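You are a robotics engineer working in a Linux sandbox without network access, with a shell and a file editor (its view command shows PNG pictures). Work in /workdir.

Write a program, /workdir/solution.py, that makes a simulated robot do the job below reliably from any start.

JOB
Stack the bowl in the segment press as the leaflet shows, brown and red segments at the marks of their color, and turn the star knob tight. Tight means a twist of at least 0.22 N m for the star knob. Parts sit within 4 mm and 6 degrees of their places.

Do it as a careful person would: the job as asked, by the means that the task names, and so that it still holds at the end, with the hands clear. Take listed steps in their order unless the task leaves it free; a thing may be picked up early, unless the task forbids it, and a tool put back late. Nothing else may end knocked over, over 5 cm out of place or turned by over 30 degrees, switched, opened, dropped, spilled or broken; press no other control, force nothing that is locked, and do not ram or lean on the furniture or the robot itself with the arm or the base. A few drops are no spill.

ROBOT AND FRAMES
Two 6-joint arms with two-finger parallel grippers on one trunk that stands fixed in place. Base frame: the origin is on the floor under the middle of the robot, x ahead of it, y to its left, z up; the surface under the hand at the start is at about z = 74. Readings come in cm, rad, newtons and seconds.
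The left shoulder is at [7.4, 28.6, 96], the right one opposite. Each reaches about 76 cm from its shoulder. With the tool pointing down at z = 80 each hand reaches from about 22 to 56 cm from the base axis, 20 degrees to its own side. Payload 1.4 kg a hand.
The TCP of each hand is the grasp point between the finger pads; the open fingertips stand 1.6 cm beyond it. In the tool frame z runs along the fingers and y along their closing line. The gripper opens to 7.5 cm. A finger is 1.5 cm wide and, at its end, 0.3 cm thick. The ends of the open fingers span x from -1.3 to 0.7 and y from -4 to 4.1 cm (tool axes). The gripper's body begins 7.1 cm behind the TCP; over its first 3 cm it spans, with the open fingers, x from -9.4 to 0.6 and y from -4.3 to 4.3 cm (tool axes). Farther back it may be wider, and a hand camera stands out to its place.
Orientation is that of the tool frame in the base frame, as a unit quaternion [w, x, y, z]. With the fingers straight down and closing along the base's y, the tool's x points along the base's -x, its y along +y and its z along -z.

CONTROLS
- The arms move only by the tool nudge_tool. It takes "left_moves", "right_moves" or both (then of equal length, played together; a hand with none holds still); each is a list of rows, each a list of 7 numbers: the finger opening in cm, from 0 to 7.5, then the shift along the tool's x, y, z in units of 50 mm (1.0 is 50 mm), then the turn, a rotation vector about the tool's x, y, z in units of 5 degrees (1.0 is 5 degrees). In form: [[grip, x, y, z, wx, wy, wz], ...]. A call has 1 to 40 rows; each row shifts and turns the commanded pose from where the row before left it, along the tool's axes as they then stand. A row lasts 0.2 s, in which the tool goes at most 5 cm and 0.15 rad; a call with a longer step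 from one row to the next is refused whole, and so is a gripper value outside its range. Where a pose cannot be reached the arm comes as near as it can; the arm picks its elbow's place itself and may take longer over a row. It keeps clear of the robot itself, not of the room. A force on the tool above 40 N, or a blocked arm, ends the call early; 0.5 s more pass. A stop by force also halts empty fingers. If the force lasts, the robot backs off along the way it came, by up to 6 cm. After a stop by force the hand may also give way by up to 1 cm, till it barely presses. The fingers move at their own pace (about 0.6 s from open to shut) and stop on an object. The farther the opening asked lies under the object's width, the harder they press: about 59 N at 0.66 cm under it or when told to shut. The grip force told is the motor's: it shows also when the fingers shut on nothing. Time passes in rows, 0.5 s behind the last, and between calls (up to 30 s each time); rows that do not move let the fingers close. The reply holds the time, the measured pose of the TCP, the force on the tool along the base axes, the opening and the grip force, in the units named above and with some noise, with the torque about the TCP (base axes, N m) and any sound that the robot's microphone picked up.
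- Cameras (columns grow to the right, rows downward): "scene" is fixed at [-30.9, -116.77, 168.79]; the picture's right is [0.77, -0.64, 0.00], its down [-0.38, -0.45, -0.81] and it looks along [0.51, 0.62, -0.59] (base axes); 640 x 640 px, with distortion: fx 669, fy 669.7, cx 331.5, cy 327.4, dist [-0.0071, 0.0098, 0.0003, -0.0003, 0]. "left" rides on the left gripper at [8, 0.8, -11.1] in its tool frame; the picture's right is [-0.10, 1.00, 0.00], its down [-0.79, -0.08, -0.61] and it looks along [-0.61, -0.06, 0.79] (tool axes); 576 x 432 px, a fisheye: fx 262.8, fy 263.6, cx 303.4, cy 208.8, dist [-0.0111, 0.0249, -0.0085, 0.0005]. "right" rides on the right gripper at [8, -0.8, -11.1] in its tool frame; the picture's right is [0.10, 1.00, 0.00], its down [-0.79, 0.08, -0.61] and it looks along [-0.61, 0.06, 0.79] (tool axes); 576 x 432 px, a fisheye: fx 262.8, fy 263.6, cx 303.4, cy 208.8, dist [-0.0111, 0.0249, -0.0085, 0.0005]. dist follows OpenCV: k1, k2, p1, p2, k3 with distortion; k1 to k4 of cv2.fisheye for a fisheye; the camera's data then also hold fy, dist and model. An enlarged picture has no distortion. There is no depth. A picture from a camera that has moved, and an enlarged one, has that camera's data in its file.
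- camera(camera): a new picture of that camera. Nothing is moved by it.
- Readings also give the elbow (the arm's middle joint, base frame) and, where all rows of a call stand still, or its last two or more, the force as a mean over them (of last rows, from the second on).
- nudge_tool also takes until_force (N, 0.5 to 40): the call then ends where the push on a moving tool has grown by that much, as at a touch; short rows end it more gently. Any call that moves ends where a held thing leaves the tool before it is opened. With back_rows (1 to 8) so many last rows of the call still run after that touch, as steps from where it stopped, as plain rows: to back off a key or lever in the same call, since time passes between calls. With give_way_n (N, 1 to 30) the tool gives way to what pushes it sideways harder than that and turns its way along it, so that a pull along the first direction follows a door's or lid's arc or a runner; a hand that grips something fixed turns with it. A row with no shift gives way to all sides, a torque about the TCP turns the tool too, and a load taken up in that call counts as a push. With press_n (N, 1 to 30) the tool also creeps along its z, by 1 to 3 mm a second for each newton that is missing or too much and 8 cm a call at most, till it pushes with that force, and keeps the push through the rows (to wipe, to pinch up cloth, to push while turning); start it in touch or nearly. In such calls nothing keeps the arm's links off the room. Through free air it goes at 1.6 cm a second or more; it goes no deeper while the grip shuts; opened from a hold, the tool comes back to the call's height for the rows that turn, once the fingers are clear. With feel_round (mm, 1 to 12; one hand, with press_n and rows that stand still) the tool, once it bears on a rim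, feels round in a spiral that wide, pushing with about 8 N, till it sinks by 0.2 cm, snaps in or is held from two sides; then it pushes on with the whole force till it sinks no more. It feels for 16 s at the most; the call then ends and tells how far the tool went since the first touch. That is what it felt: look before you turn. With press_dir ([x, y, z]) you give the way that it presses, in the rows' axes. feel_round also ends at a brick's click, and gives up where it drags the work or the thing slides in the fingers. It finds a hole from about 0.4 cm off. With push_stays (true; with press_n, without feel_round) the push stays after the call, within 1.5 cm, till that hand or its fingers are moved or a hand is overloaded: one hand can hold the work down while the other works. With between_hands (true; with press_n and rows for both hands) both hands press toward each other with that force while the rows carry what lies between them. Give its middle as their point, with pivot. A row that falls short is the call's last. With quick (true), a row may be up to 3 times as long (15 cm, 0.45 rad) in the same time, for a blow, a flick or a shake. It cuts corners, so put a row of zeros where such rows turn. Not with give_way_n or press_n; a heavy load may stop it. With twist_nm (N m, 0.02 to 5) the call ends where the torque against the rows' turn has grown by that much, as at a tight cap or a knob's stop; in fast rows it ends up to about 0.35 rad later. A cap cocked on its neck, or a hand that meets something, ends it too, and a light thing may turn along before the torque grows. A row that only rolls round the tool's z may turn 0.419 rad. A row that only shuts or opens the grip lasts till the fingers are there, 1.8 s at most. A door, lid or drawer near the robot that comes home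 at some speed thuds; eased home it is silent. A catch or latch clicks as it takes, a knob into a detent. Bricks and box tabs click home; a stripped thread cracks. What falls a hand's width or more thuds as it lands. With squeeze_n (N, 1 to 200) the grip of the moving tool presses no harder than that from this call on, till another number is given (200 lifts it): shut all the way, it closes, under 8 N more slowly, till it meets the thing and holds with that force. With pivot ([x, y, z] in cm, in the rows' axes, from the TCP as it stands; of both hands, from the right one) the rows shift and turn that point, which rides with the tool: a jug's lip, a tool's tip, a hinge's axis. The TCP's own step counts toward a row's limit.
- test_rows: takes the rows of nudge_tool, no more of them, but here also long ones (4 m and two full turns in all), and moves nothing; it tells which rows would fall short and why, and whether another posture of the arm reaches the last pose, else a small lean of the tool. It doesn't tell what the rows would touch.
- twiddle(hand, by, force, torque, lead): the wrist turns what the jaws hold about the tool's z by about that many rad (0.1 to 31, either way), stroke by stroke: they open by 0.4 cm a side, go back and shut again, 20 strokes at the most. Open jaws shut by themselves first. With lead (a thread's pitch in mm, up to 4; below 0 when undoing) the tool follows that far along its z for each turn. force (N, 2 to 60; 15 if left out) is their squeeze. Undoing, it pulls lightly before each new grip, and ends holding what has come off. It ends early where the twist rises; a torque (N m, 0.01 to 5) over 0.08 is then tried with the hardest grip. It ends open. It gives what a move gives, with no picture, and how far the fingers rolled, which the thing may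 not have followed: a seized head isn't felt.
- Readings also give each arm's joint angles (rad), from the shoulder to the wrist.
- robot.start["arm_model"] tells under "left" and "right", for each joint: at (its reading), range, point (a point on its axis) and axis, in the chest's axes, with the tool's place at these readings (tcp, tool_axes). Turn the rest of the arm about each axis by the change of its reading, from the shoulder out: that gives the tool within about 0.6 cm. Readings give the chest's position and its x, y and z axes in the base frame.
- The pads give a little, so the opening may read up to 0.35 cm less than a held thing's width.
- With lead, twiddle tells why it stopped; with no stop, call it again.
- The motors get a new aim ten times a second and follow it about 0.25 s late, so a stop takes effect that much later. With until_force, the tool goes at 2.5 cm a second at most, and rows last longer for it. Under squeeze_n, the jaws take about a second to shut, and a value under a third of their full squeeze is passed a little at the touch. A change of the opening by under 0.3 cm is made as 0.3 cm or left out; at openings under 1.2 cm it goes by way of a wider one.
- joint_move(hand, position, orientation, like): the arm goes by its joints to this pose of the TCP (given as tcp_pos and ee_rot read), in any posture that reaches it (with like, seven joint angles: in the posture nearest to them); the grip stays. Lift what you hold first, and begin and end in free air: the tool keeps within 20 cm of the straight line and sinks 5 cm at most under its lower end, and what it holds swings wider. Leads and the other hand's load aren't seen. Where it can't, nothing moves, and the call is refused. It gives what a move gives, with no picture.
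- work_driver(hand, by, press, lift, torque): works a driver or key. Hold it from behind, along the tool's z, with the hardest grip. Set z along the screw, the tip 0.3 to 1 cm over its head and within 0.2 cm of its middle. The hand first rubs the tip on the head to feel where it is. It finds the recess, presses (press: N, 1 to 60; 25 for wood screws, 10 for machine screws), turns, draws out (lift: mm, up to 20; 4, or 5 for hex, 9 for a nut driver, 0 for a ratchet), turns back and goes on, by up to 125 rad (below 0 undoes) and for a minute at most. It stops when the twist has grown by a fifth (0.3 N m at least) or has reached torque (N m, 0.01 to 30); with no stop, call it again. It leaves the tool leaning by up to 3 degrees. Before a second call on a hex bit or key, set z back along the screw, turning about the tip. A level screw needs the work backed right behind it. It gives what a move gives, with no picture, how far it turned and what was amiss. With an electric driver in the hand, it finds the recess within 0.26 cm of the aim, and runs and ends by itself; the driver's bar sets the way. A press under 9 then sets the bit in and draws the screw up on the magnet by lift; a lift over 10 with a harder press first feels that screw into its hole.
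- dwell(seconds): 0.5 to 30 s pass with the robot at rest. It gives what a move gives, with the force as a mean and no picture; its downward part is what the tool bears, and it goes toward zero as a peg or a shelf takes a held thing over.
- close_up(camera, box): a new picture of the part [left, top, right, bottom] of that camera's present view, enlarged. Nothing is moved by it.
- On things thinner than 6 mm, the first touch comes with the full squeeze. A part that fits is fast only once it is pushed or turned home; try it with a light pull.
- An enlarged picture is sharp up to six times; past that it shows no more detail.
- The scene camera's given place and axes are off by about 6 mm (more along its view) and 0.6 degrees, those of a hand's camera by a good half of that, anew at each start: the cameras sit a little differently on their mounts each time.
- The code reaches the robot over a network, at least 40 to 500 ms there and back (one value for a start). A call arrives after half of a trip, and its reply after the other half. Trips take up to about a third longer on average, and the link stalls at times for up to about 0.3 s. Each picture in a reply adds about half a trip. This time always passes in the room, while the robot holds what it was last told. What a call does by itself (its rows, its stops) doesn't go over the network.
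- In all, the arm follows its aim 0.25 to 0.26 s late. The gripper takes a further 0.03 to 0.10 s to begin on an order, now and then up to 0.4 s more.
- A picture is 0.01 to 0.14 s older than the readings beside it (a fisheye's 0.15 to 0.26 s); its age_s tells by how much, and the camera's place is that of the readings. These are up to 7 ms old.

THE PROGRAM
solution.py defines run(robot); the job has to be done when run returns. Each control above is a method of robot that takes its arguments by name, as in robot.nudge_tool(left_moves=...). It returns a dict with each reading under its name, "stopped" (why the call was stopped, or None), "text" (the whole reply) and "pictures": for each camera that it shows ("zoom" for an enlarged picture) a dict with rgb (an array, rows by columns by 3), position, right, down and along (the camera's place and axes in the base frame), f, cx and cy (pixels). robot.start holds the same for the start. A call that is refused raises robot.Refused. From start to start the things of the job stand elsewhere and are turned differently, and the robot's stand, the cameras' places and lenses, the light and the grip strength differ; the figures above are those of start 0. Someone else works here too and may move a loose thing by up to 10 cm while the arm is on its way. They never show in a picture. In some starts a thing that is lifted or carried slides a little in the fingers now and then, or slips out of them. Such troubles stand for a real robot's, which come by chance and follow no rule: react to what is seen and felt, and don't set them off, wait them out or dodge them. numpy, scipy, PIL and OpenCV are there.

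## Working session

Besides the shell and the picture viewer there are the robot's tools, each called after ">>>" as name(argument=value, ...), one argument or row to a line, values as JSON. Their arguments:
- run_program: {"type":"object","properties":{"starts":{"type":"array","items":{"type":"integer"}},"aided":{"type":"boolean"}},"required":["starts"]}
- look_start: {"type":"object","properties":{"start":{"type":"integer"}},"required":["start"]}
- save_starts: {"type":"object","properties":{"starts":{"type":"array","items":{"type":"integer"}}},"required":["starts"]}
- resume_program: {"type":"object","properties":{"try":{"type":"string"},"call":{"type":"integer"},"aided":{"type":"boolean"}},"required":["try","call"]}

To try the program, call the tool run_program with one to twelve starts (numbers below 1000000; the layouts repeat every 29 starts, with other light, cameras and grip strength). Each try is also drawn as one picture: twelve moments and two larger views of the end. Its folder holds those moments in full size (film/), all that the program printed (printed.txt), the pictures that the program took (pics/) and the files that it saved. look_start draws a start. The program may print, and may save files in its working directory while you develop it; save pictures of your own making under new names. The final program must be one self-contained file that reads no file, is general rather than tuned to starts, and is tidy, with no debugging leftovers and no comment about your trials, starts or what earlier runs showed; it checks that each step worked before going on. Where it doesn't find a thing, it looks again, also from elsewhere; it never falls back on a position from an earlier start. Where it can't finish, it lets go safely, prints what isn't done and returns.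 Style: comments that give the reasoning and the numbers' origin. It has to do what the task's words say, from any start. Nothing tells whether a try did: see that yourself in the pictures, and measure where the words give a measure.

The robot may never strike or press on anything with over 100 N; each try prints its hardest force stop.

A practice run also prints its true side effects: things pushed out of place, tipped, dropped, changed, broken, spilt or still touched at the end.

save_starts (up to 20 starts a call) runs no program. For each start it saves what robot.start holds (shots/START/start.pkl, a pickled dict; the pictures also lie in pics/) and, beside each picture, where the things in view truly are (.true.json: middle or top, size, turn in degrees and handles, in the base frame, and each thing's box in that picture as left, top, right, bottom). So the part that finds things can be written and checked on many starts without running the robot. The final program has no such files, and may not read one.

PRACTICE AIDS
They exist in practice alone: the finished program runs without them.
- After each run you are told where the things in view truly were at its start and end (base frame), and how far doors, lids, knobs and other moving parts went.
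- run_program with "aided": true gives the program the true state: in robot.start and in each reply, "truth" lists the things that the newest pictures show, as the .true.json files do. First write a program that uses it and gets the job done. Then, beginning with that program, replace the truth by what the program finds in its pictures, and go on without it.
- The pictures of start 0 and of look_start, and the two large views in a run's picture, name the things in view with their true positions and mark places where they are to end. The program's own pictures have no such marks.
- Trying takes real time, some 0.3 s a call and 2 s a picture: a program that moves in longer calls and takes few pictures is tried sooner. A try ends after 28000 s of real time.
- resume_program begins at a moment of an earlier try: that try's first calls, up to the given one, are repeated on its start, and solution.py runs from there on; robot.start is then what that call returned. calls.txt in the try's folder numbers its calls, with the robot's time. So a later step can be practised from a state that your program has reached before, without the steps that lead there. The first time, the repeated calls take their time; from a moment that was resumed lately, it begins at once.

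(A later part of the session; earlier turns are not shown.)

```bash
cd /workdir/dev; cat src/35_press.py; cat offline.py; cat hook.py; cat build.py
```

```text
# ---------------------------------------------------------------------------------------------
# The press. Its origin is on the board under the rod, its x points at a red mark. The sizes of
# the press and of the parts are measured from enlarged pictures of them.
# ---------------------------------------------------------------------------------------------
TABLE, BOARD = 74.0, 75.5
BASE_TOP, FLOOR, BOSS_TOP, FENCE_TOP, DIVIDER_TOP, ROD_TOP = 1.96, 2.6, 3.0, 3.21, 3.5, 15.8
POCKETS = 30 * DEG * np.arange(12)  # marks alternate with plain pockets: red, plain, brown, plain
FLOOR_MARK, FENCE_MARK = rectangle(5.96, 7.34, -1.0, 1.0), rectangle(8.18, 8.74, -1.3, 1.3)


def press_shape():
    base, plate, rod = rectangle(-9.5, 9.5, -9.5, 9.5), regular(9.39, 36), regular(0.487, 16)
    boss, fence = regular(5.38 / np.cos(15 * DEG), 12, 15 * DEG), rectangle(8.02, 8.89, -1.93, 1.93)
    edges = painted(base, BASE_TOP) + painted(plate, FLOOR) + painted(boss, BOSS_TOP)
    edges += [e for e in prism_edges(rod, BOSS_TOP + 0.3, ROD_TOP - 1.0) if e[4]]
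    solids = [prism_corners(base, 0, BASE_TOP), prism_corners(regular(9.39, 12), BASE_TOP, FLOOR),
              prism_corners(boss, FLOOR, BOSS_TOP), prism_corners(regular(0.487, 8), BOSS_TOP, ROD_TOP)]
    for number, angle in enumerate(POCKETS):
        T = spin(Z * angle)
        edges += placed(T, painted(fence, FENCE_TOP))
        solids.append(carry(T, prism_corners(fence, FLOOR, FENCE_TOP)))
        solids.append(carry(T @ spin(Z * 15 * DEG), box(5.45, 8.55, -0.1, 0.1, FLOOR, DIVIDER_TOP - 0.05)))
        if number % 2 == 0:
            edges += placed(T, painted(FLOOR_MARK, FLOOR + 0.01) + painted(FENCE_MARK, FENCE_TOP + 0.01))
    for x, y in rectangle(-8.25, 8.25, -8.25, 8.25):
        edges += placed(shift([x, y, 0]), painted(regular(0.6, 6), 2.36))
    return Shape(edges, solids)


PRESS = press_shape()


def from_above(views, level, corner, cells, cell):
    """The views laid onto a level plane, rows along x and columns along y, and which cells they cover."""
    rows, columns = np.mgrid[:cells[0], :cells[1]]
    points = np.stack([corner[0] + cell * rows, corner[1] + cell * columns, np.full(rows.shape, level)], -1)
    picture, seen = np.zeros(points.shape, np.float32), np.zeros(rows.shape, bool)
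    for view in views:
        pixels = view.project(points).astype(np.float32)
        shown = view.shows(pixels) & ~seen
        smooth = cv2.GaussianBlur(view.rgb, (0, 0), 2.0)
        picture[shown] = cv2.remap(smooth, pixels, None, cv2.INTER_LINEAR)[shown]
        seen |= shown
    return picture, seen


def guess_press(views, near, reach):
    """The pose within reach of near at which a drawing of the press from above fits best, and how well."""
    cell, half = 0.5, 23
    cells = 2 * (int(reach / cell) + half) + 1
    corner = np.asarray(near[:2]) - cell * (cells // 2)
    picture, seen = from_above(views, BOARD + FLOOR, corner, (cells, cells), cell)
    if seen.sum() < 500:
        return 0.0, None
    picture[~seen] = np.median(picture[seen], axis=0)

    def features(rgb):
        red = np.maximum(rgb[..., 0] - rgb[..., 1], 0)
        return cv2.GaussianBlur(np.dstack([rgb[..., 1], 2 * red]), (0, 0), 1.0)

    picture, best = features(picture), (0.0, None)
    for yaw in np.arange(0, 120, 5) * DEG:
        drawing = np.full((2 * half + 1, 2 * half + 1, 3), 90, np.float32)
        patches = [(0, regular(9.2), (200, 200, 200))]
        patches += [(angle, mark, (75, 60, 55) if number % 2 else (200, 60, 50))
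                    for number, angle in enumerate(POCKETS[::2]) for mark in (FLOOR_MARK, FENCE_MARK)]
        for angle, polygon, colour in patches:
            pixels = (np.array(polygon) @ turn(Z * (yaw + angle))[:2, :2].T / cell + half)[:, ::-1]
            cv2.fillConvexPoly(drawing, np.round(16 * pixels).astype(np.int32), colour, shift=4)
        scores = cv2.matchTemplate(picture, features(drawing), cv2.TM_CCOEFF_NORMED)
        row, column = np.unravel_index(scores.argmax(), scores.shape)
        if scores[row, column] > best[0]:
            place = corner + cell * (np.array([row, column]) + half)
            best = float(scores[row, column]), pose(turn(Z * yaw), [*place, BOARD])
    return best


def find_press(view, near, reach):
    """Fit the empty press to a view that shows all of it. The marks repeat every 120 degrees; the base does not."""
    score, guess = guess_press([view], near, reach)
    if score < 0.3:
        return Fit(None)
    loose = [3, 3, 3, 0.1, 0.1, 0.1]
    rough = fit_edges(view, PRESS, guess, loose, 24).pose
    fits = [fit_edges(view, PRESS, rough @ spin(Z * third * 120 * DEG), loose, 8) for third in range(3)]
    return max(fits, key=lambda fit: fit.match)


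def follow_press(view, stack, T, reach):
    """Fit the press with the parts in it, if it has been shoved from T by up to reach and turned by up to 24 degrees."""
    steps, ranked = np.pad(square_grid(reach, 0.4), [(0, 0), (0, 1)]), []
    for yaw in np.arange(-24, 25, 4) * DEG:
        outline = Outline(view, stack, T @ spin(Z * yaw), most=260)
        scores = edge_scores(outline, view.project(outline.points[:, None] + steps) - outline.pixels[:, None], 5)
        ranked.append((scores.max(), shift(steps[scores.argmax()]) @ T @ spin(Z * yaw)))
    fits = [fit_edges(view, stack, start, [1, 1, 0.6, 0.015, 0.015, 0.08], 12)
            for _, start in sorted(ranked, key=lambda entry: -entry[0])[:3]]
    return max(fits, key=lambda fit: fit.match)
"""job,L=world('13_9',call): a Job with the state saved at (or before) that call; getview(run,n) for its pictures"""
from show import *
globals().update(G)
class Fake:
    Refused=Exception
    def __init__(s,start): s.start=start
def say(*a): pass
G['say']=say; G['MM']=[10,10,10,57,57,57]; G['notefit']=lambda *a,**k:None
def states(run): return sorted(int(os.path.basename(p)[6:-4]) for p in glob.glob(rundir(run)+'/state_*.pkl'))
def world(run,call=10**9):
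    c=max(s for s in states(run) if s<=call); d=pickle.load(open(f'{rundir(run)}/state_{c}.pkl','rb'))
    job=Job(Fake(pickle.load(open(rundir(run)+'/start.pkl','rb')))); room=job.room; seats=[s for step in job.steps for s in step]
    for a,s in zip(job.arms,d['arms']): a.__dict__.update(s)
    job.gauge.state[:]=d['gauge'][0]; job.gauge.covariance=d['gauge'][1]; room.press=d['press']
    room.ground=g=Ground.__new__(Ground); g.__dict__.update(d['ground']); g.field=Solids(g.field); g.solids=Solids(g.solids)
    for s in d['things']:
        t=Thing(KINDS[s['kind']],None); t.__dict__.update({k:v for k,v in s.items() if k not in('kind','at')}); room.things.append(t)
        for i in s['at']:
            if len(seats)>i and seats[i].kind is t.kind: seats[i].thing=t
    return job
def tilt_of(T): return round(float(np.degrees(np.arccos(min(1,abs(T[2,2]))))))
def closeup(v,kind,T,label,r=None):
    s=v.towards(T[:3,3],r or 1.6*kind.radius,100/(r or 1.6*kind.radius)); im=overlay(s,[(kind.shape,T,(0,255,0))],1,.7); cv2.putText(im,label,(3,14),0,.45,(255,255,0),1); return im
import pickle, time, traceback, os, io, sys
np.set_printoptions(suppress=True,linewidth=200,precision=1)
LOG=[]; NZ=[0]; JOB=[None]; TRACE=open('trace.txt','w'); T0=time.process_time(); W0=time.time(); W=[W0]; CALLS=[0]; TRUTH=[None]
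RESUME=globals().get('RESUME'); CAP=globals().get('CAP',4500)
def now(): return max(a.reply['t'] for a in JOB[0].arms) if JOB[0] else 0
def say(*a): print(f'{now():6.1f} z{NZ[0]-1}',*[np.round(x,2) if isinstance(x,float) else x for x in a],file=TRACE,flush=True)
def save_log(): pickle.dump(LOG,open('log.pkl','wb'))
def state(a): return dict(side=a.side,aim=a.aim.copy(),read=a.read.copy(),errors=a.errors.copy(),opening=a.opening,grip=a.grip,force=a.force,torque=a.reply[a.side+'_torque'],mount=a.mount.copy(),t=a.reply['t'],grey=a.grey.copy(),tool=a.tool,learnt=a.learnt.copy())
def wrapm(cls,name):
    def deco(f):
        old=getattr(cls,name); setattr(cls,name,lambda self,*a,**k:f(old,self,*a,**k))
    return deco
MM=[10,10,10,57,57,57]
class Spy:
    def __init__(self,robot): self.robot=robot; self.start=robot.start; self.Refused=robot.Refused
    def __getattr__(self,name):
        f=getattr(self.robot,name)
        def call(**k):
            if CALLS[1:]==[]: CALLS.append(0); r=f(**k); CALLS[0]+=1; W[0]=time.time(); return r
            if time.time()-W[0]>CAP: raise Stuck('dev: wall time')
            CALLS[0]+=1; r=f(**k); t=r.get('text','')
            if 'truth' in r: TRUTH[0]=r['truth']
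            extra=' '.join(l for l in t.split('\n') if not l.startswith(('left_','right_','chest','t:','left joints','right joints')))
            if r.get('stopped') or name in('twiddle','work_driver') or 'feel_round' in k or any(w in t for w in('short','cannot','sound','thud','reach','click')): say('   !!',name,extra.replace('; the commanded pose is now the measured one','')[:500])
            return r
        return call
@wrapm(Arm,'play')
def _(old,self,rows,**o):
    before=state(self); out=old(self,rows,**o)
    LOG.append(dict(state(self),what='play',before=before,aims=np.array([r[0] for r in rows]),stopped=out,options=o,mode=MODE[0]))
    return out
MODE=[None]
@wrapm(Arm,'follow')
def _(old,self,path,*a,**k):
    MODE[0]=dict(free=k.get('free',True),goal=path[-1].copy(),start=self.joints,n=len(path)); out=old(self,path,*a,**k); MODE[0]=None; return out
@wrapm(Arm,'window')
def _(old,self,low,high):
    v=old(self,low,high); v.number=NZ[0]; NZ[0]+=1
    LOG.append(dict(state(self),what='view',zoom=v.number,pose=v.pose.copy(),low=low,high=high,truth=TRUTH[0],press=JOB[0] and JOB[0].room.press)); return v
def notefit(what,view,kind,fit,**k):
    if fit.pose is not None: LOG.append(dict(what='fit',tag=what,zoom=view.number,kind=kind,pose=inverse(view.pose)@fit.pose,match=fit.match,score=fit.score,count=fit.count,**k))
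@wrapm(Arm,'find_mount')
def _(old,self):
    m=self.mount.copy(); ok=old(self); say('mount',self.side,ok,gap(m,self.mount)*[10,10,10,1000,1000,1000]); return ok
@wrapm(Gauge,'update')
def _(old,self,arm,view,fit):
    e=gap(fit.pose,self.press); old(self,arm,view,fit); notefit('press',view,'press',fit)
    if fit.match<.55 or (JOB[0].room.ground is not None and norm(e[:3])>.6): say('   press',arm.side,fit.match,fit.count,e*MM)
@wrapm(Lookout,'see_press')
def _(old,self,*a):
    T=old(self,*a)
    if T is None: say('   PRESS NOT SEEN')
    return T
@wrapm(Lookout,'see_held')
def _(old,self,view,plan,doubt):
    g=plan.grip; fit=old(self,view,plan,doubt); notefit('held',view,plan.thing.kind.name,fit); loose=doubt==-1
    A,B=inverse(g),inverse(plan.grip); d=gap(A,B)*MM
    if loose or np.abs(d).max()>.8 or fit.match<.5: say('   held',fit.match,fit.count,d,'open',plan.arm.opening)
    return fit
@wrapm(Lookout,'refit')
def _(old,self,view,thing,careful):
    fit=old(self,view,thing,careful); notefit('rest',view,thing.kind.name,fit); d=gap(thing.pose,thing.kind.like(fit.pose,thing.pose))*MM
    if careful or fit.score<.6 or np.abs(d).max()>15: say('   refit','TARGET' if careful else '',thing.kind.name,thing.pose[:3,3],fit.score,d)
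    return fit
@wrapm(Lookout,'hunt')
def _(old,self,thing,*a):
    say('HUNT',thing.kind.name,None if thing.pose is None else thing.pose[:3,3],*a); old(self,thing,*a); say('  ->',thing.lost or thing.pose[:3,3])
def tilt_of(T): return round(float(np.degrees(np.arccos(min(1,abs(T[2,2]))))))
@wrapm(Lookout,'prepare')
def _(old,self):
    JOB[0]=self
    if RESUME: return load_state(self)
    old(self); say('press',self.room.press[:3,3],yaw_of(self.room.press)/DEG,'board',self.room.ground.pose[:2,3],self.room.ground.half)
    say('map',' '.join(f"{t.kind.name[0]}{t.kind.name.split()[-1][0]}"+('LOST' if t.lost else f"{t.pose[:2,3].round().astype(int)}t{tilt_of(t.pose)}") for t in self.room.things))
KINDS={k.name:k for k in STOCK}
def dump_state(job):
    room=job.room; seats=[s for step in job.steps for s in step]
    arms=[{k:(v if k!='reply' else {n:x for n,x in v.items() if n!='pictures'}) for k,v in a.__dict__.items() if k not in('robot','chain','errors','lens','load','other')} for a in job.arms]
    things=[dict(t.__dict__,kind=t.kind.name,at=[i for i,s in enumerate(seats) if s.thing is t]) for t in room.things]
    g=room.ground
    pickle.dump(dict(arms=arms,things=things,press=room.press,gauge=(job.gauge.state,job.gauge.covariance),ground=dict(pose=g.pose,half=g.half,corners=g.corners,field=g.field.corners,solids=g.solids.corners)),open(f'state_{CALLS[0]}.pkl','wb'))
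def load_state(job):
    d=pickle.loads(RESUME['state']) if isinstance(RESUME,dict) else RESUME; room=job.room; seats=[s for step in job.steps for s in step]
    for a,s in zip(job.arms,d['arms']): a.__dict__.update(s)
    job.gauge.state[:]=d['gauge'][0]; job.gauge.covariance=d['gauge'][1]; room.press=d['press']
    room.ground=g=Ground.__new__(Ground); g.__dict__.update(d['ground']); g.field=Solids(g.field); g.solids=Solids(g.solids)
    for s in d['things']:
        t=Thing(KINDS[s['kind']],None); t.__dict__.update({k:v for k,v in s.items() if k not in('kind','at')}); room.things.append(t)
        for i in s['at']: seats[i].thing=t
def lean(T): return round(float(np.degrees(np.arccos(min(1,-T[2,2])))))
def tell(p): return f'{p.arm.side} -> '+(f'seat {yaw_of(p.seat.pose)/DEG:.0f}' if p.seat else f'{p.target[:2,3]} t{tilt_of(p.target)}')+f' effort {p.effort} lean {lean(p.tool)}'
@wrapm(Job,'choose')
def _(old,self,seats):
    if max(t.failures for t in self.room.things)>4.5: raise Stuck('dev: too many failures')
    save_log(); dump_state(self); c=CALLS[0]; p=old(self,seats); t=p.thing
    say(f'PLAN [call {c}] {t.kind.name} {t.pose[:3,3]} t{tilt_of(t.pose)} lean {lean(t.pose@p.grip)} pinch {p.pinches.index(p.pinch)} {tell(p)} cost {p.cost:.0f} cpu {time.process_time()-T0:.0f} wall {time.time()-W0:.0f}'); return p
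@wrapm(Job,'replan')
def _(old,self,plan,aside):
    say('REPLAN',aside); ok=old(self,plan,aside); say('  ->',ok and tell(plan)); return ok
@wrapm(Job,'set_aside')
def _(old,self,plan): say('SET ASIDE'); old(self,plan)
@wrapm(Lookout,'review')
def _(old,self,t): say('REVIEW',t.kind.name); old(self,t)
@wrapm(Gauge,'level')
def _(old,self,arm,view,fit,h):
    z=fit.pose[2,3]; old(self,arm,view,fit,h)
    if abs(z-h)>.2: say('   level',arm.side,(z-h)*10,(fit.pose[2,3]-h)*10)
@wrapm(Job,'pick')
def _(old,self,plan):
    ok=old(self,plan)
    if not ok: say('PICK FAILED',plan.arm.opening)
    return ok
@wrapm(Job,'inspect')
def _(old,self,*a):
    try: return old(self,*a)
    except Slipped: say('SLIPPED',a[0].arm.opening,a[0].arm.tool[:3,3]); raise
@wrapm(Room,'route')
def _(old,self,arm,goal,*a):
    w=old(self,arm,goal,*a)
    if not w[1]: say('   NO ROUTE' if w[0] is None else '   narrow',arm.side,arm.tool[:3,3],arm.tool_at(goal)[:3,3])
    return w
_run=run
def run(robot):
    spy=Spy(robot)
    if RESUME: spy.start=pickle.loads(RESUME['start']); CALLS[0]=RESUME['call']
    pickle.dump({k:v for k,v in spy.start.items()},open('start.pkl','wb'))
    try: _run(spy)
    except Exception: say(traceback.format_exc()); print(traceback.format_exc()[-400:])
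    save_log(); say('END cpu',time.process_time()-T0,'wall',time.time()-W0)
"""python3 dev/build.py [extra dev files]: concatenates src/ (+ dev files) into solution.py"""
import glob,sys
parts=[open(p).read() for p in sorted(glob.glob('/workdir/dev/src/*.py'))]+[open('/workdir/dev/'+p).read() for p in sys.argv[1:]]
text='\n\n\n'.join(p.strip('\n') for p in parts)+'\n'
compile(text,'solution.py','exec'); open('/workdir/solution.py','w').write(text); print(text.count('\n'),'lines')
```

```bash
cd /workdir/dev; cat src/50_arm.py; cat src/55_room.py
```

```text
# ---------------------------------------------------------------------------------------------
# One arm: where it truly is, how it is moved, and its camera.
# ---------------------------------------------------------------------------------------------
class Arm:
    """Joint angles come in three sorts: aim is commanded, read is told, joints is what they truly are.

    errors, which the Gauge finds, holds six joint offsets, a shift of the whole arm, and for each joint the
    share of its lag (aim less read) by which its link lags further, unseen by the motor.
    """

    def __init__(self, robot, side):
        self.robot, self.side = robot, side
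        self.chain = Chain(robot.start, side)
        self.errors, self.learnt = np.zeros(15), np.zeros((2, 6))
        self.note(robot.start)
        self.aim, self.grip, self.anchored, self.interrupted = self.read.copy(), 7.5, False, None
        self.other, self.load = None, None  # the other arm, and the plan by which this one holds a part
        self.lens = robot.start["pictures"][side]
        self.mount = inverse(self.read_pose) @ camera_pose(self.lens)
        self.foot = self.chain.points[0]
        self.grey = np.full(3, 140.0)  # the board's colour as this camera sees it, once that is measured

    def note(self, reply):
        w, x, y, z = reply[self.side + "_ee_rot"]
        self.read_pose = pose(Rotation.from_quat([x, y, z, w]).as_matrix(), reply[self.side + "_tcp_pos"])
        # The TCP's pose is told more finely than the joint angles are, except with the arm stretched out.
        coarse, fine = np.array(reply[self.side + "_joint angles"])[JOINTS], self.chain.backward(self.read_pose)
        self.read = fine if np.abs(np.nan_to_num(fine) - coarse).max() < 0.004 else coarse
        self.opening, self.squeeze = reply[self.side + "_opening"], reply[self.side + "_gripper_force"]
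        self.force = np.array(reply.get(self.side + "_mean force", reply[self.side + "_force"]))
        self.torque = np.array(reply[self.side + "_torque"])
        self.reply = reply

    def joints_at(self, read, aim):
        return read + self.errors[:6] - self.errors[9:] * (aim - read)

    @property
    def joints(self):
        return self.joints_at(self.read, self.aim)

    def tool_at(self, q):
        return shift(self.errors[6:9]) @ self.chain.forward(q)

    def joints_for(self, tools):
        return self.chain.backward(shift(-self.errors[6:9]) @ tools)

    def leeway(self, q):
        return self.chain.leeway(q - self.errors[:6])

    def nearest(self, tool, q, leeway=0.08):
        """Joint angles near q that bring the TCP to a pose's place, leaning the tool where it has to."""
        offsets = self.errors[:6]
        low, high = self.chain.low + offsets + leeway, self.chain.high + offsets - leeway
        return self.chain.nearest(shift(-self.errors[6:9]) @ tool, q, low, high)

    @property
    def tool(self):
        return self.tool_at(self.joints)

    def camera_at(self, read, aim):
        return self.tool_at(self.joints_at(read, aim)) @ self.mount

    @property
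    def camera(self):
        return self.tool @ self.mount

    def anchor(self):
        """Make the commanded pose known: joint_move sets it outright, while rows only add to it."""
        T = self.chain.forward(self.aim)
        x, y, z, w = Rotation.from_matrix(T[:3, :3]).as_quat().tolist()
        with contextlib.suppress(self.robot.Refused):  # then it is tried again before the next move
            self.note(self.robot.joint_move(hand=self.side, position=T[:3, 3].tolist(), orientation=[w, x, y, z],
                                            like=np.insert(self.aim, 2, 0).tolist()))
            self.anchored = True

    def rows(self, aims, pace):
        """Rows through a chain of aims, at pace times the longest step allowed, easing in and out."""
        aims = np.array([self.aim] + list(aims))
        lengths = [0.0]
        for a, b in zip(aims, aims[1:]):
            steps = np.array([self.chain.jacobian(a + t * (b - a)) @ (b - a) for t in (0, 0.33, 0.67, 1)])
            lengths.append(lengths[-1] + max(np.linalg.norm(steps[:, :3], axis=1).max() / 5,
                                             np.linalg.norm(steps[:, 3:], axis=1).max() / 0.15, 1e-6))
        whole = lengths[-1] / (0.93 * pace)
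        weights = np.r_[0.5, np.ones(int(np.ceil(whole - 1.2))), 0.5, 0.2] if whole > 2 else np.ones(int(whole) + 1)
        rows, T = [], self.chain.forward(self.aim)
        for s in np.cumsum(weights) / weights.sum() * lengths[-1]:
            aim = np.array([np.interp(s, lengths, column) for column in aims.T])
            step = inverse(T) @ self.chain.forward(aim)
            rows.append((aim, np.r_[step[:3, 3] / 5, turn_vector(step[:3, :3]) / (5 * DEG)].tolist()))
            T = self.chain.forward(aim)
        return rows

    def play(self, rows, **options):
        """Send rows in calls of 40 at the most. Returns why the arm was stopped, if it was."""
        if not self.anchored:
            self.anchor()
        for first in range(0, len(rows), 40):
            batch = rows[first:first + 40]
            moves = [[float(self.grip)] + row for _, row in batch]
            self.note(self.robot.nudge_tool(**{self.side + "_moves": moves}, **options))
            self.aim = batch[-1][0]
            astray = np.abs(self.aim - self.read).max() > 0.17  # friction and a load leave half of that at most
            short = astray or "out of reach" in self.reply["text"]
            self.interrupted = self.reply["stopped"] or ("fell short" if short else None)
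            if self.interrupted:  # a stop resets the commanded poses of both arms
                self.aim, self.anchored, self.other.anchored = self.read.copy(), False, False
                self.anchor()
                return self.interrupted
        return None

    def lag(self, q, way):
        """The lag that friction leaves after moving that way; the shoulder's grows with the arm's reach."""
        points = self.chain.joint_points(q)
        friction = np.array([7.5, max(0.8 * norm((points[5] - points[1])[:2]) - 4, 6), 18, 19, 16, 14])
        return (friction * way + [0, -4, -2.5, 0, 0, 0]) / 1000 + np.where(way > 0, *self.learnt)

    def aim_for(self, q, ways):
        return q - self.errors[:6] + (1 + self.errors[9:]) * self.lag(q, ways)

    def follow(self, path, pace=0.7, still=2, free=True, **options):
        """Go through a list of true joint angles, leading each joint by its lag.

        After a move through free air, what the lags turned out to be is kept for the next small one.
        """
        aims, last, ways = [], self.joints, np.zeros(6)
        aim = np.clip(self.aim, self.aim_for(last, -np.ones(6)), self.aim_for(last, np.ones(6)))
        for q in path:
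            moving = np.abs(q - last) > 0.0008
            ways = np.where(moving, np.sign(q - last), ways)
            aim = np.where(moving, self.aim_for(q, ways), aim)
            aims.append(np.clip(aim, self.chain.low + 0.003, self.chain.high - 0.003))
            last = np.where(moving, q, last)
        far = np.abs(last - self.joints).max() > 0.25
        stopped = self.play(self.rows(aims, pace) + [(aims[-1], [0.0] * 6)] * still, **options)
        if free and not stopped:
            surprise = self.aim - self.read - self.lag(last, ways)
            self.learnt += 0.7 * surprise * [ways > 0, ways < 0]
            self.learnt = np.clip(self.learnt * (0.4 if far else 1), -0.012, 0.012)
        return stopped

    def trace(self, tools, pace, **options):
        """Move the tool through a list of poses, leaning it where one cannot be reached."""
        path = [self.joints]
        for T in tools:
            q = self.joints_for(T)
            path.append(q if self.leeway(q) > 0.01 else self.nearest(T, path[-1], 0.04))
        return self.follow(path[1:], pace, **options)

    def glide(self, goal, pace=0.35, **options):
        """Move the tool along a straight line."""
        step = gap(self.tool, goal)
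        shares = np.linspace(0, 1, int(norm(step[:3]) / 2.5) + 2)[1:]
        return self.trace([nudged(self.tool, share * step) for share in shares], pace, **options)

    def correct(self, goal, weights=(1, 1, 0.4, 4, 4, 4), point=None, pace=0.3, free=True):
        """One small move toward a pose, judged at a point that rides with the tool. Each joint that moves
        misses by some mrad, the more so if it turns back, so few are moved. Returns whether any was."""
        q, lever = self.joints, np.eye(6)
        if point is not None:
            lever[:3, 3:] = np.cross(point - self.tool[:3, 3], np.eye(3))
        lever *= np.array(weights)[:, None]
        miss, J = lever @ gap(self.tool, goal), lever @ self.chain.jacobian(q)
        options = []
        for chosen in np.ndindex((2,) * 6):
            step = np.linalg.lstsq(J * chosen, miss, rcond=1e-6)[0]
            turning = np.sign(step) != np.sign(self.aim - self.read)
            scatter = np.linalg.norm(J, axis=0) * chosen * np.where(turning, 0.0025, 0.0012)
            if not any(chosen) or self.leeway(q + step) > 0.01:
                options.append((norm(miss - J @ step) ** 2 + norm(scatter) ** 2, chosen, step))
        _, chosen, step = min(options, key=lambda option: option[0])
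        if any(chosen):
            self.follow([q + step], pace, free=free)
        return any(chosen)

    def settle(self, goal, within, tries=3):
        for _ in range(tries):
            miss = gap(self.tool, goal)
            if norm(miss * [1, 1, 1, 4, 4, 4]) < within or not self.correct(goal, (1, 1, 1, 4, 4, 4)):
                break

    def set_grip(self, opening, **options):
        self.grip = opening
        return self.play([(self.aim, [0.0] * 6)], **options)

    def window(self, low, high):
        """An enlarged picture between two corners, given as slopes off the camera's axis."""
        f, centre, size = self.lens["f"], np.array([self.lens["cx"], self.lens["cy"]]), self.lens["rgb"].shape[1::-1]
        # The enlargement spans the box's corners after undistorting, so the box is found by iteration.
        # The lens is close enough to an ideal fisheye for that.
        box = np.arctan([low, high])
        for _ in range(12):
            corners = np.array([[x, y] for x in box[:, 0] for y in box[:, 1]])
            angles = np.maximum(np.linalg.norm(corners, axis=1, keepdims=True), 1e-6)
            slopes = corners * np.tan(np.minimum(angles, 1.4)) / angles
            box = box + 0.7 * (np.arctan([low, high]) - np.arctan([slopes.min(0), slopes.max(0)]))
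            box = np.clip(box, -centre / f, (size - centre) / f)
        reply = self.robot.close_up(camera=self.side, box=(centre + f * box).ravel().tolist())
        picture = reply["pictures"]["zoom"]
        view = View(picture["rgb"], picture["f"], [picture["cx"], picture["cy"]], self.camera, self.grey)
        view.blind = cv2.dilate(view.silhouette(hand(self.opening, self.side), self.tool, 9), np.ones((7, 7)))
        view.arm, view.readings = self, (self.read, self.aim)
        return view

    def look_round(self):
        """A wide picture of what lies under and round the fingers."""
        return self.window([-0.68, -1.0], [0.68, 0.36])

    def look(self, points, least=0.2):
        """An enlarged picture of some points."""
        local = carry(inverse(self.camera), points)
        slopes = np.clip(local[:, :2] / np.maximum(local[:, 2:], 1), [-1.5, -1.05], [1.5, 0.4])
        middle, half = (slopes.min(0) + slopes.max(0)) / 2, max(np.ptp(slopes, axis=0).max(), least) / 2
        return self.window(middle - half, middle + half)

    def look_at(self, point, radius):
        return self.look([point + polar(radius, angle) for angle in POCKETS])

    def find_mount(self):
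        """Find how the camera sits on the hand from the outline of the fingers, which must be empty."""
        view = self.window([-0.55, -0.55], [0.55, 0.55])
        view.pose, view.blind = self.mount, np.zeros_like(view.blind)
        shape, spread = finger_outline(self.opening), [0.5, 0.3, 0.5, 0.005, 0.005, 0.005]
        fit = max((fit_edges(view, shape, T, spread, 20, prior=np.eye(4))
                   for T in slide_onto_edges(view, shape, np.eye(4), 0.7)), key=lambda fit: fit.match)
        if fit.match > 0.7:
            self.mount = inverse(fit.pose) @ self.mount
        return fit.match > 0.7


class Gauge:
    """A Kalman filter over the errors of both arms and the press's x, y and yaw, fed with views of the press."""

    def __init__(self, arms):
        # Offsets that add up to the stated 2 to 6 degrees; the first joint has by far the most play.
        mean = [0, 0, -0.015, -0.015, 0, 0, -0.6, 0, 0.3, 0.33, 0.04, 0.03, 0.08, 0.08, 0.1]
        spread = [0.015, 0.01, 0.015, 0.04, 0.035, 0.045, 1.2, 0.4, 0.3, 0.1, 0.03, 0.03, 0.06, 0.06, 0.06]
        self.arms, self.state = arms, np.r_[mean, mean, 0, 0, 0]
        self.covariance = np.diag(np.square(np.r_[spread, spread, 1, 1, 1]))
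        for number, arm in enumerate(arms):
            arm.errors = self.state[15 * number:15 * number + 15]

    @property
    def press(self):
        return pose(turn(Z * self.state[32]), [self.state[30], self.state[31], BOARD])

    def forget_press(self, T):
        self.state[30:] = T[0, 3], T[1, 3], yaw_of(T)
        self.covariance[30:], self.covariance[:, 30:] = 0, 0
        self.covariance[30:, 30:] = np.diag([25, 25, 0.1])

    def slopes(self, arm, point):
        """How a pose that the arm's camera sees at a point moves with the state, and how far it strays besides."""
        lever, H, first = np.eye(6), np.zeros((6, 33)), 15 * self.arms.index(arm)
        lever[:3, 3:] = np.cross(point - arm.tool[:3, 3], np.eye(3))
        J = lever @ arm.chain.jacobian(arm.joints)
        H[:, first:first + 15] = np.c_[J, np.eye(6)[:, :3], -J * (arm.aim - arm.read)]
        # What this model of an arm leaves unexplained is about 0.8 mm and 0.2 degrees at the tool.
        return H, lever @ np.diag([0.08 ** 2] * 3 + [0.0035 ** 2] * 3) @ lever.T

    def take(self, H, noise, miss, gate):
        """One step of the filter, unless the measurement is too unlikely. Returns whether it was taken."""
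        weight = np.linalg.inv(H @ self.covariance @ H.T + noise)
        likely = miss @ weight @ miss < gate
        if likely:
            gain = self.covariance @ H.T @ weight
            self.state += gain @ miss
            self.covariance -= gain @ H @ self.covariance
        return likely

    def update(self, arm, view, fit):
        """Take in a fit of the press to a view that the arm has just taken; both move to the new camera pose."""
        seen = inverse(view.pose) @ fit.pose
        T = arm.camera @ seen
        H, noise = self.slopes(arm, T[:3, 3])
        H[[0, 1, 5], [30, 31, 32]] = -1
        noise += np.linalg.inv(fit.information + 1e-3 * np.eye(6))
        if not self.take(H, noise, gap(T, self.press), 60):  # it may have been moved
            self.forget_press(T)
            self.take(H, noise, gap(T, self.press), 100)
        view.pose, fit.pose = arm.camera, arm.camera @ seen

    def level(self, arm, view, fit, height):
        """Take in that a part seen from close by has its middle at a known height. Its size tells that to 1.5 mm."""
        seen = inverse(view.pose) @ fit.pose
        T = arm.camera @ seen
        H, noise = self.slopes(arm, T[:3, 3])
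        self.take(H[2:3], noise[2:3, 2:3] + 0.15 ** 2, np.array([height - T[2, 3]]), 16)
        view.pose, fit.pose = arm.camera, arm.camera @ seen
# ---------------------------------------------------------------------------------------------
# What stands where, and ways through it.
# ---------------------------------------------------------------------------------------------
FIXED = np.eye(4)
HOVER = 4.5  # from this much higher, the hand's camera sees a part past the fingertips
TABLE_TOP = Solids([box(-20, 130, -130, 130, TABLE - 10, TABLE)])
# The shelf that carries the arms, the mast behind it, and the two turrets.
TRUNK = Solids([box(-8, 16.4, -44, 44, 78, 85.8), box(-10, 1, -6, 6, 85, 180),
                *(prism_corners(regular(6.5, 8), 85, 101) + [6, y, 0] for y in (-30, 30))])
# Until the table has been seen, the hands keep above the press's rod and before the leaflet.
UNSEEN = Solids([box(16, 130, -130, 130, TABLE, 92.5), box(60, 130, -130, 130, 92, 102)])
# Behind the board stand a tray and the leaflet, which leans back by 22 degrees.
BEHIND = Solids([[[x, y, z] for y in (-60, 60) for x, z in ((-0.3, 2.5), (8.5, 26), (40, 26), (40, 2.5))]])


class Thing:
    """A part and where it was last seen. One that sits in the press has a seat, its pose on the press."""

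    def __init__(self, kind, T):
        self.kind, self.pose, self.seat = kind, T, None
        self.lost, self.hunted, self.failures = T is None, False, 0
        self.spurned = []  # the tool's poses in attempts to pick it up from where it lies

    @property
    def body(self):
        return self.kind.solids, self.pose


def raised(arm, q, height):
    T = arm.tool_at(q)
    return q if T[2, 3] > height else arm.nearest(shift(Z * (height - T[2, 3])) @ T, q)


def over(arm, start, goal, free):
    """The lowest way that goes up, across and down, if there is one."""
    if free(start, goal):
        return [goal]
    for height in (85, 88, 92, 96, 100, 105):
        up, down = raised(arm, start, height), raised(arm, goal, height)
        for way in ([up, goal], [down, goal], [up, down, goal]):
            if all(free(a, b) for a, b in zip([start] + way, way)):
                return way
    return None


def around(arm, start, goal, free):
    """A way found by growing a tree of short legs from each end until the two see each other."""
    random, trees = np.random.default_rng(0), [[[start]], [[goal]]]
    for attempt in range(240):
        tree, opposite = trees[attempt % 2], trees[1 - attempt % 2]
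        way = tree[random.integers(len(tree))]
        q = way[-1] + random.normal(size=6) * [0.2, 0.15, 0.2, 0.3, 0.2, 0.5] * random.uniform(0.3, 1.5)
        q = raised(arm, q, arm.tool_at(way[-1])[2, 3])
        if arm.leeway(q) > 0.04 and free(way[-1], q):
            tree.append(way + [q])
            nearest = min(opposite, key=lambda other_way: norm(other_way[-1] - q))
            if free(q, nearest[-1]):
                first, second = (nearest, tree[-1]) if attempt % 2 else (tree[-1], nearest)
                return first[1:] + second[::-1]
    return None


class Room:
    def __init__(self, arms):
        self.arms, self.things, self.press, self.ground = arms, [], None, None

    def move_press(self, T):
        self.press = T
        for thing in self.things:
            if thing.seat is not None:
                thing.pose = T @ thing.seat

    def stack(self):
        """The press and the parts that are fixed in it, as one shape."""
        return PRESS.joined([(t.kind.shape, t.seat) for t in self.things if t.seat is not None and t.kind is not KNOB])

    def bodies(self, but=None):
        for arm in self.arms:
            if arm.load:
                arm.load.thing.pose = arm.tool @ inverse(arm.load.grip)
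        return [(PRESS.solids, self.press)] + [t.body for t in self.things if t is not but and not t.lost]

    def lift(self, thing):
        """How far a part is raised before it is carried off; one that may be round the rod has to clear it."""
        over_rod = BOARD + ROD_TOP + 1.2 - thing.pose[2, 3] + thing.kind.drop(thing.pose)
        return max(HOVER, over_rod) if norm((thing.pose - self.press)[:2, 3]) < 0.7 * thing.kind.radius else HOVER

    def obstacles(self, but=None):
        if self.ground is None:
            return [(TRUNK, FIXED), (UNSEEN, FIXED)]
        ground = self.ground
        # A part that lies behind the board shows that there is room for it.
        back = 0 if but is None else carry(inverse(ground.pose), but.pose[:3, 3])[0] + 3
        behind = ground.pose @ shift(X * max(ground.half[0], back))
        return [(ground.solids, ground.pose), *self.bodies(but), (TABLE_TOP, FIXED), (TRUNK, FIXED), (BEHIND, behind)]

    def clearance(self, arm, q, opening, obstacles, most, held=None, enough=-np.inf, guard=0.6):
        """The least distance of the arm, and of what it holds, from the obstacles; it stops under enough."""
        tool, balls, gripper = arm.tool_at(q), arm.chain.balls(q) + arm.errors[6:9], hand(opening, arm.side)
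        movers = [(gripper, tool)] + ([(held.thing.kind.solids, tool @ inverse(held.grip))] if held else [])
        for solids, T in obstacles:
            if solids.radius > 9:
                most = min(most, solids.distance(carry(inverse(T), balls)).min() - 4.5)
            for mover in movers:
                most = apart((solids, T), mover, most)
            if most < enough:
                return most
        # The robot keeps the commanded pose 0.6 cm from its body, and that pose leads the read one by the joints' lag.
        return min(most, apart((TRUNK, FIXED), (gripper, arm.chain.forward(q - arm.errors[:6])), most + 2) - guard)

    def route(self, arm, goal):
        """A list of joint angles that ends with the goal, or None, and whether there is room to go fast.

        The arm cuts corners by about 1 cm, and things are known to 1 cm. So it keeps 2.2 cm away where it can,
        and gains distance as it leaves a tight place; along the press's rod it cannot.
        """
        held, start = arm.load, arm.joints
        opening = arm.opening if held else max(arm.opening, arm.grip)
        obstacles = self.obstacles(held and held.thing) + [(hand(arm.other.opening, arm.other.side), arm.other.tool)]
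        ends = [(arm.tool_at(q)[:3, 3], self.clearance(arm, q, opening, obstacles, 2.2, held)) for q in (start, goal)]

        def free(a, b, margin, gain, loss):
            count = int(np.abs(b - a) @ [50, 50, 45, 25, 20, 13] / 2.5) + 2
            for t in sorted(np.linspace(0, 1, count), key=lambda t: (7.7 * t + 0.15) % 1):
                q = a + t * (b - a)
                place = arm.tool_at(q)[:3, 3]
                need = min(margin, *(least * (1 - loss) - 0.15 + gain * norm(place - end) for end, least in ends))
                if self.clearance(arm, q, opening, obstacles, margin, held, need) < need:
                    return False
            return True

        roomy, narrow, tight = (functools.partial(free, margin=margin, gain=gain, loss=loss)
                                for margin, gain, loss in ((2.2, 0.2, 0), (2.2, 0.05, 0.25), (1.0, 0.02, 0.6)))
        for finder, test in ((over, roomy), (over, narrow), (around, roomy), (around, narrow), (over, tight),
                             (around, tight)):
            way = finder(arm, start, goal, test)
            if way:
                return way, test is roomy
        return None, False

    def free_spots(self, thing, count=14):
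        """Places on the board, spread out, at which a part can be put down."""
        ground, radius = self.ground, thing.kind.radius
        spots = carry(ground.pose, [[x, y, 0] for x in np.arange(-18, 18, 1.5) for y in np.arange(-42, 42, 1.5)])
        room = np.minimum(PRESS.solids.distance(carry(inverse(self.press), spots + Z)), 2 - ground.outside(spots))
        for solids, T in self.bodies(thing)[1:]:
            room = np.minimum(room, np.linalg.norm((spots - T[:3, 3])[:, :2], axis=1) - 0.9 * solids.radius)
        room -= radius
        reach = np.sort([np.linalg.norm((spots - arm.foot)[:, :2], axis=1) for arm in self.arms], 0)
        # Roomy places that both arms reach come first.
        merit = np.minimum(room, 4.5) - 0.1 * np.maximum(reach[1] - 45, 0) - 0.2 * np.maximum(reach[0] - 42, 0)
        merit[(room < 1.2) | (ground.outside(spots) > -0.6 * radius - 1.5)] = -np.inf
        chosen = []
        while len(chosen) < count and merit.max() > -np.inf:
            chosen.append(spots[merit.argmax()])
            merit[np.linalg.norm(spots - chosen[-1], axis=1) < 6] = -np.inf
        return chosen
```

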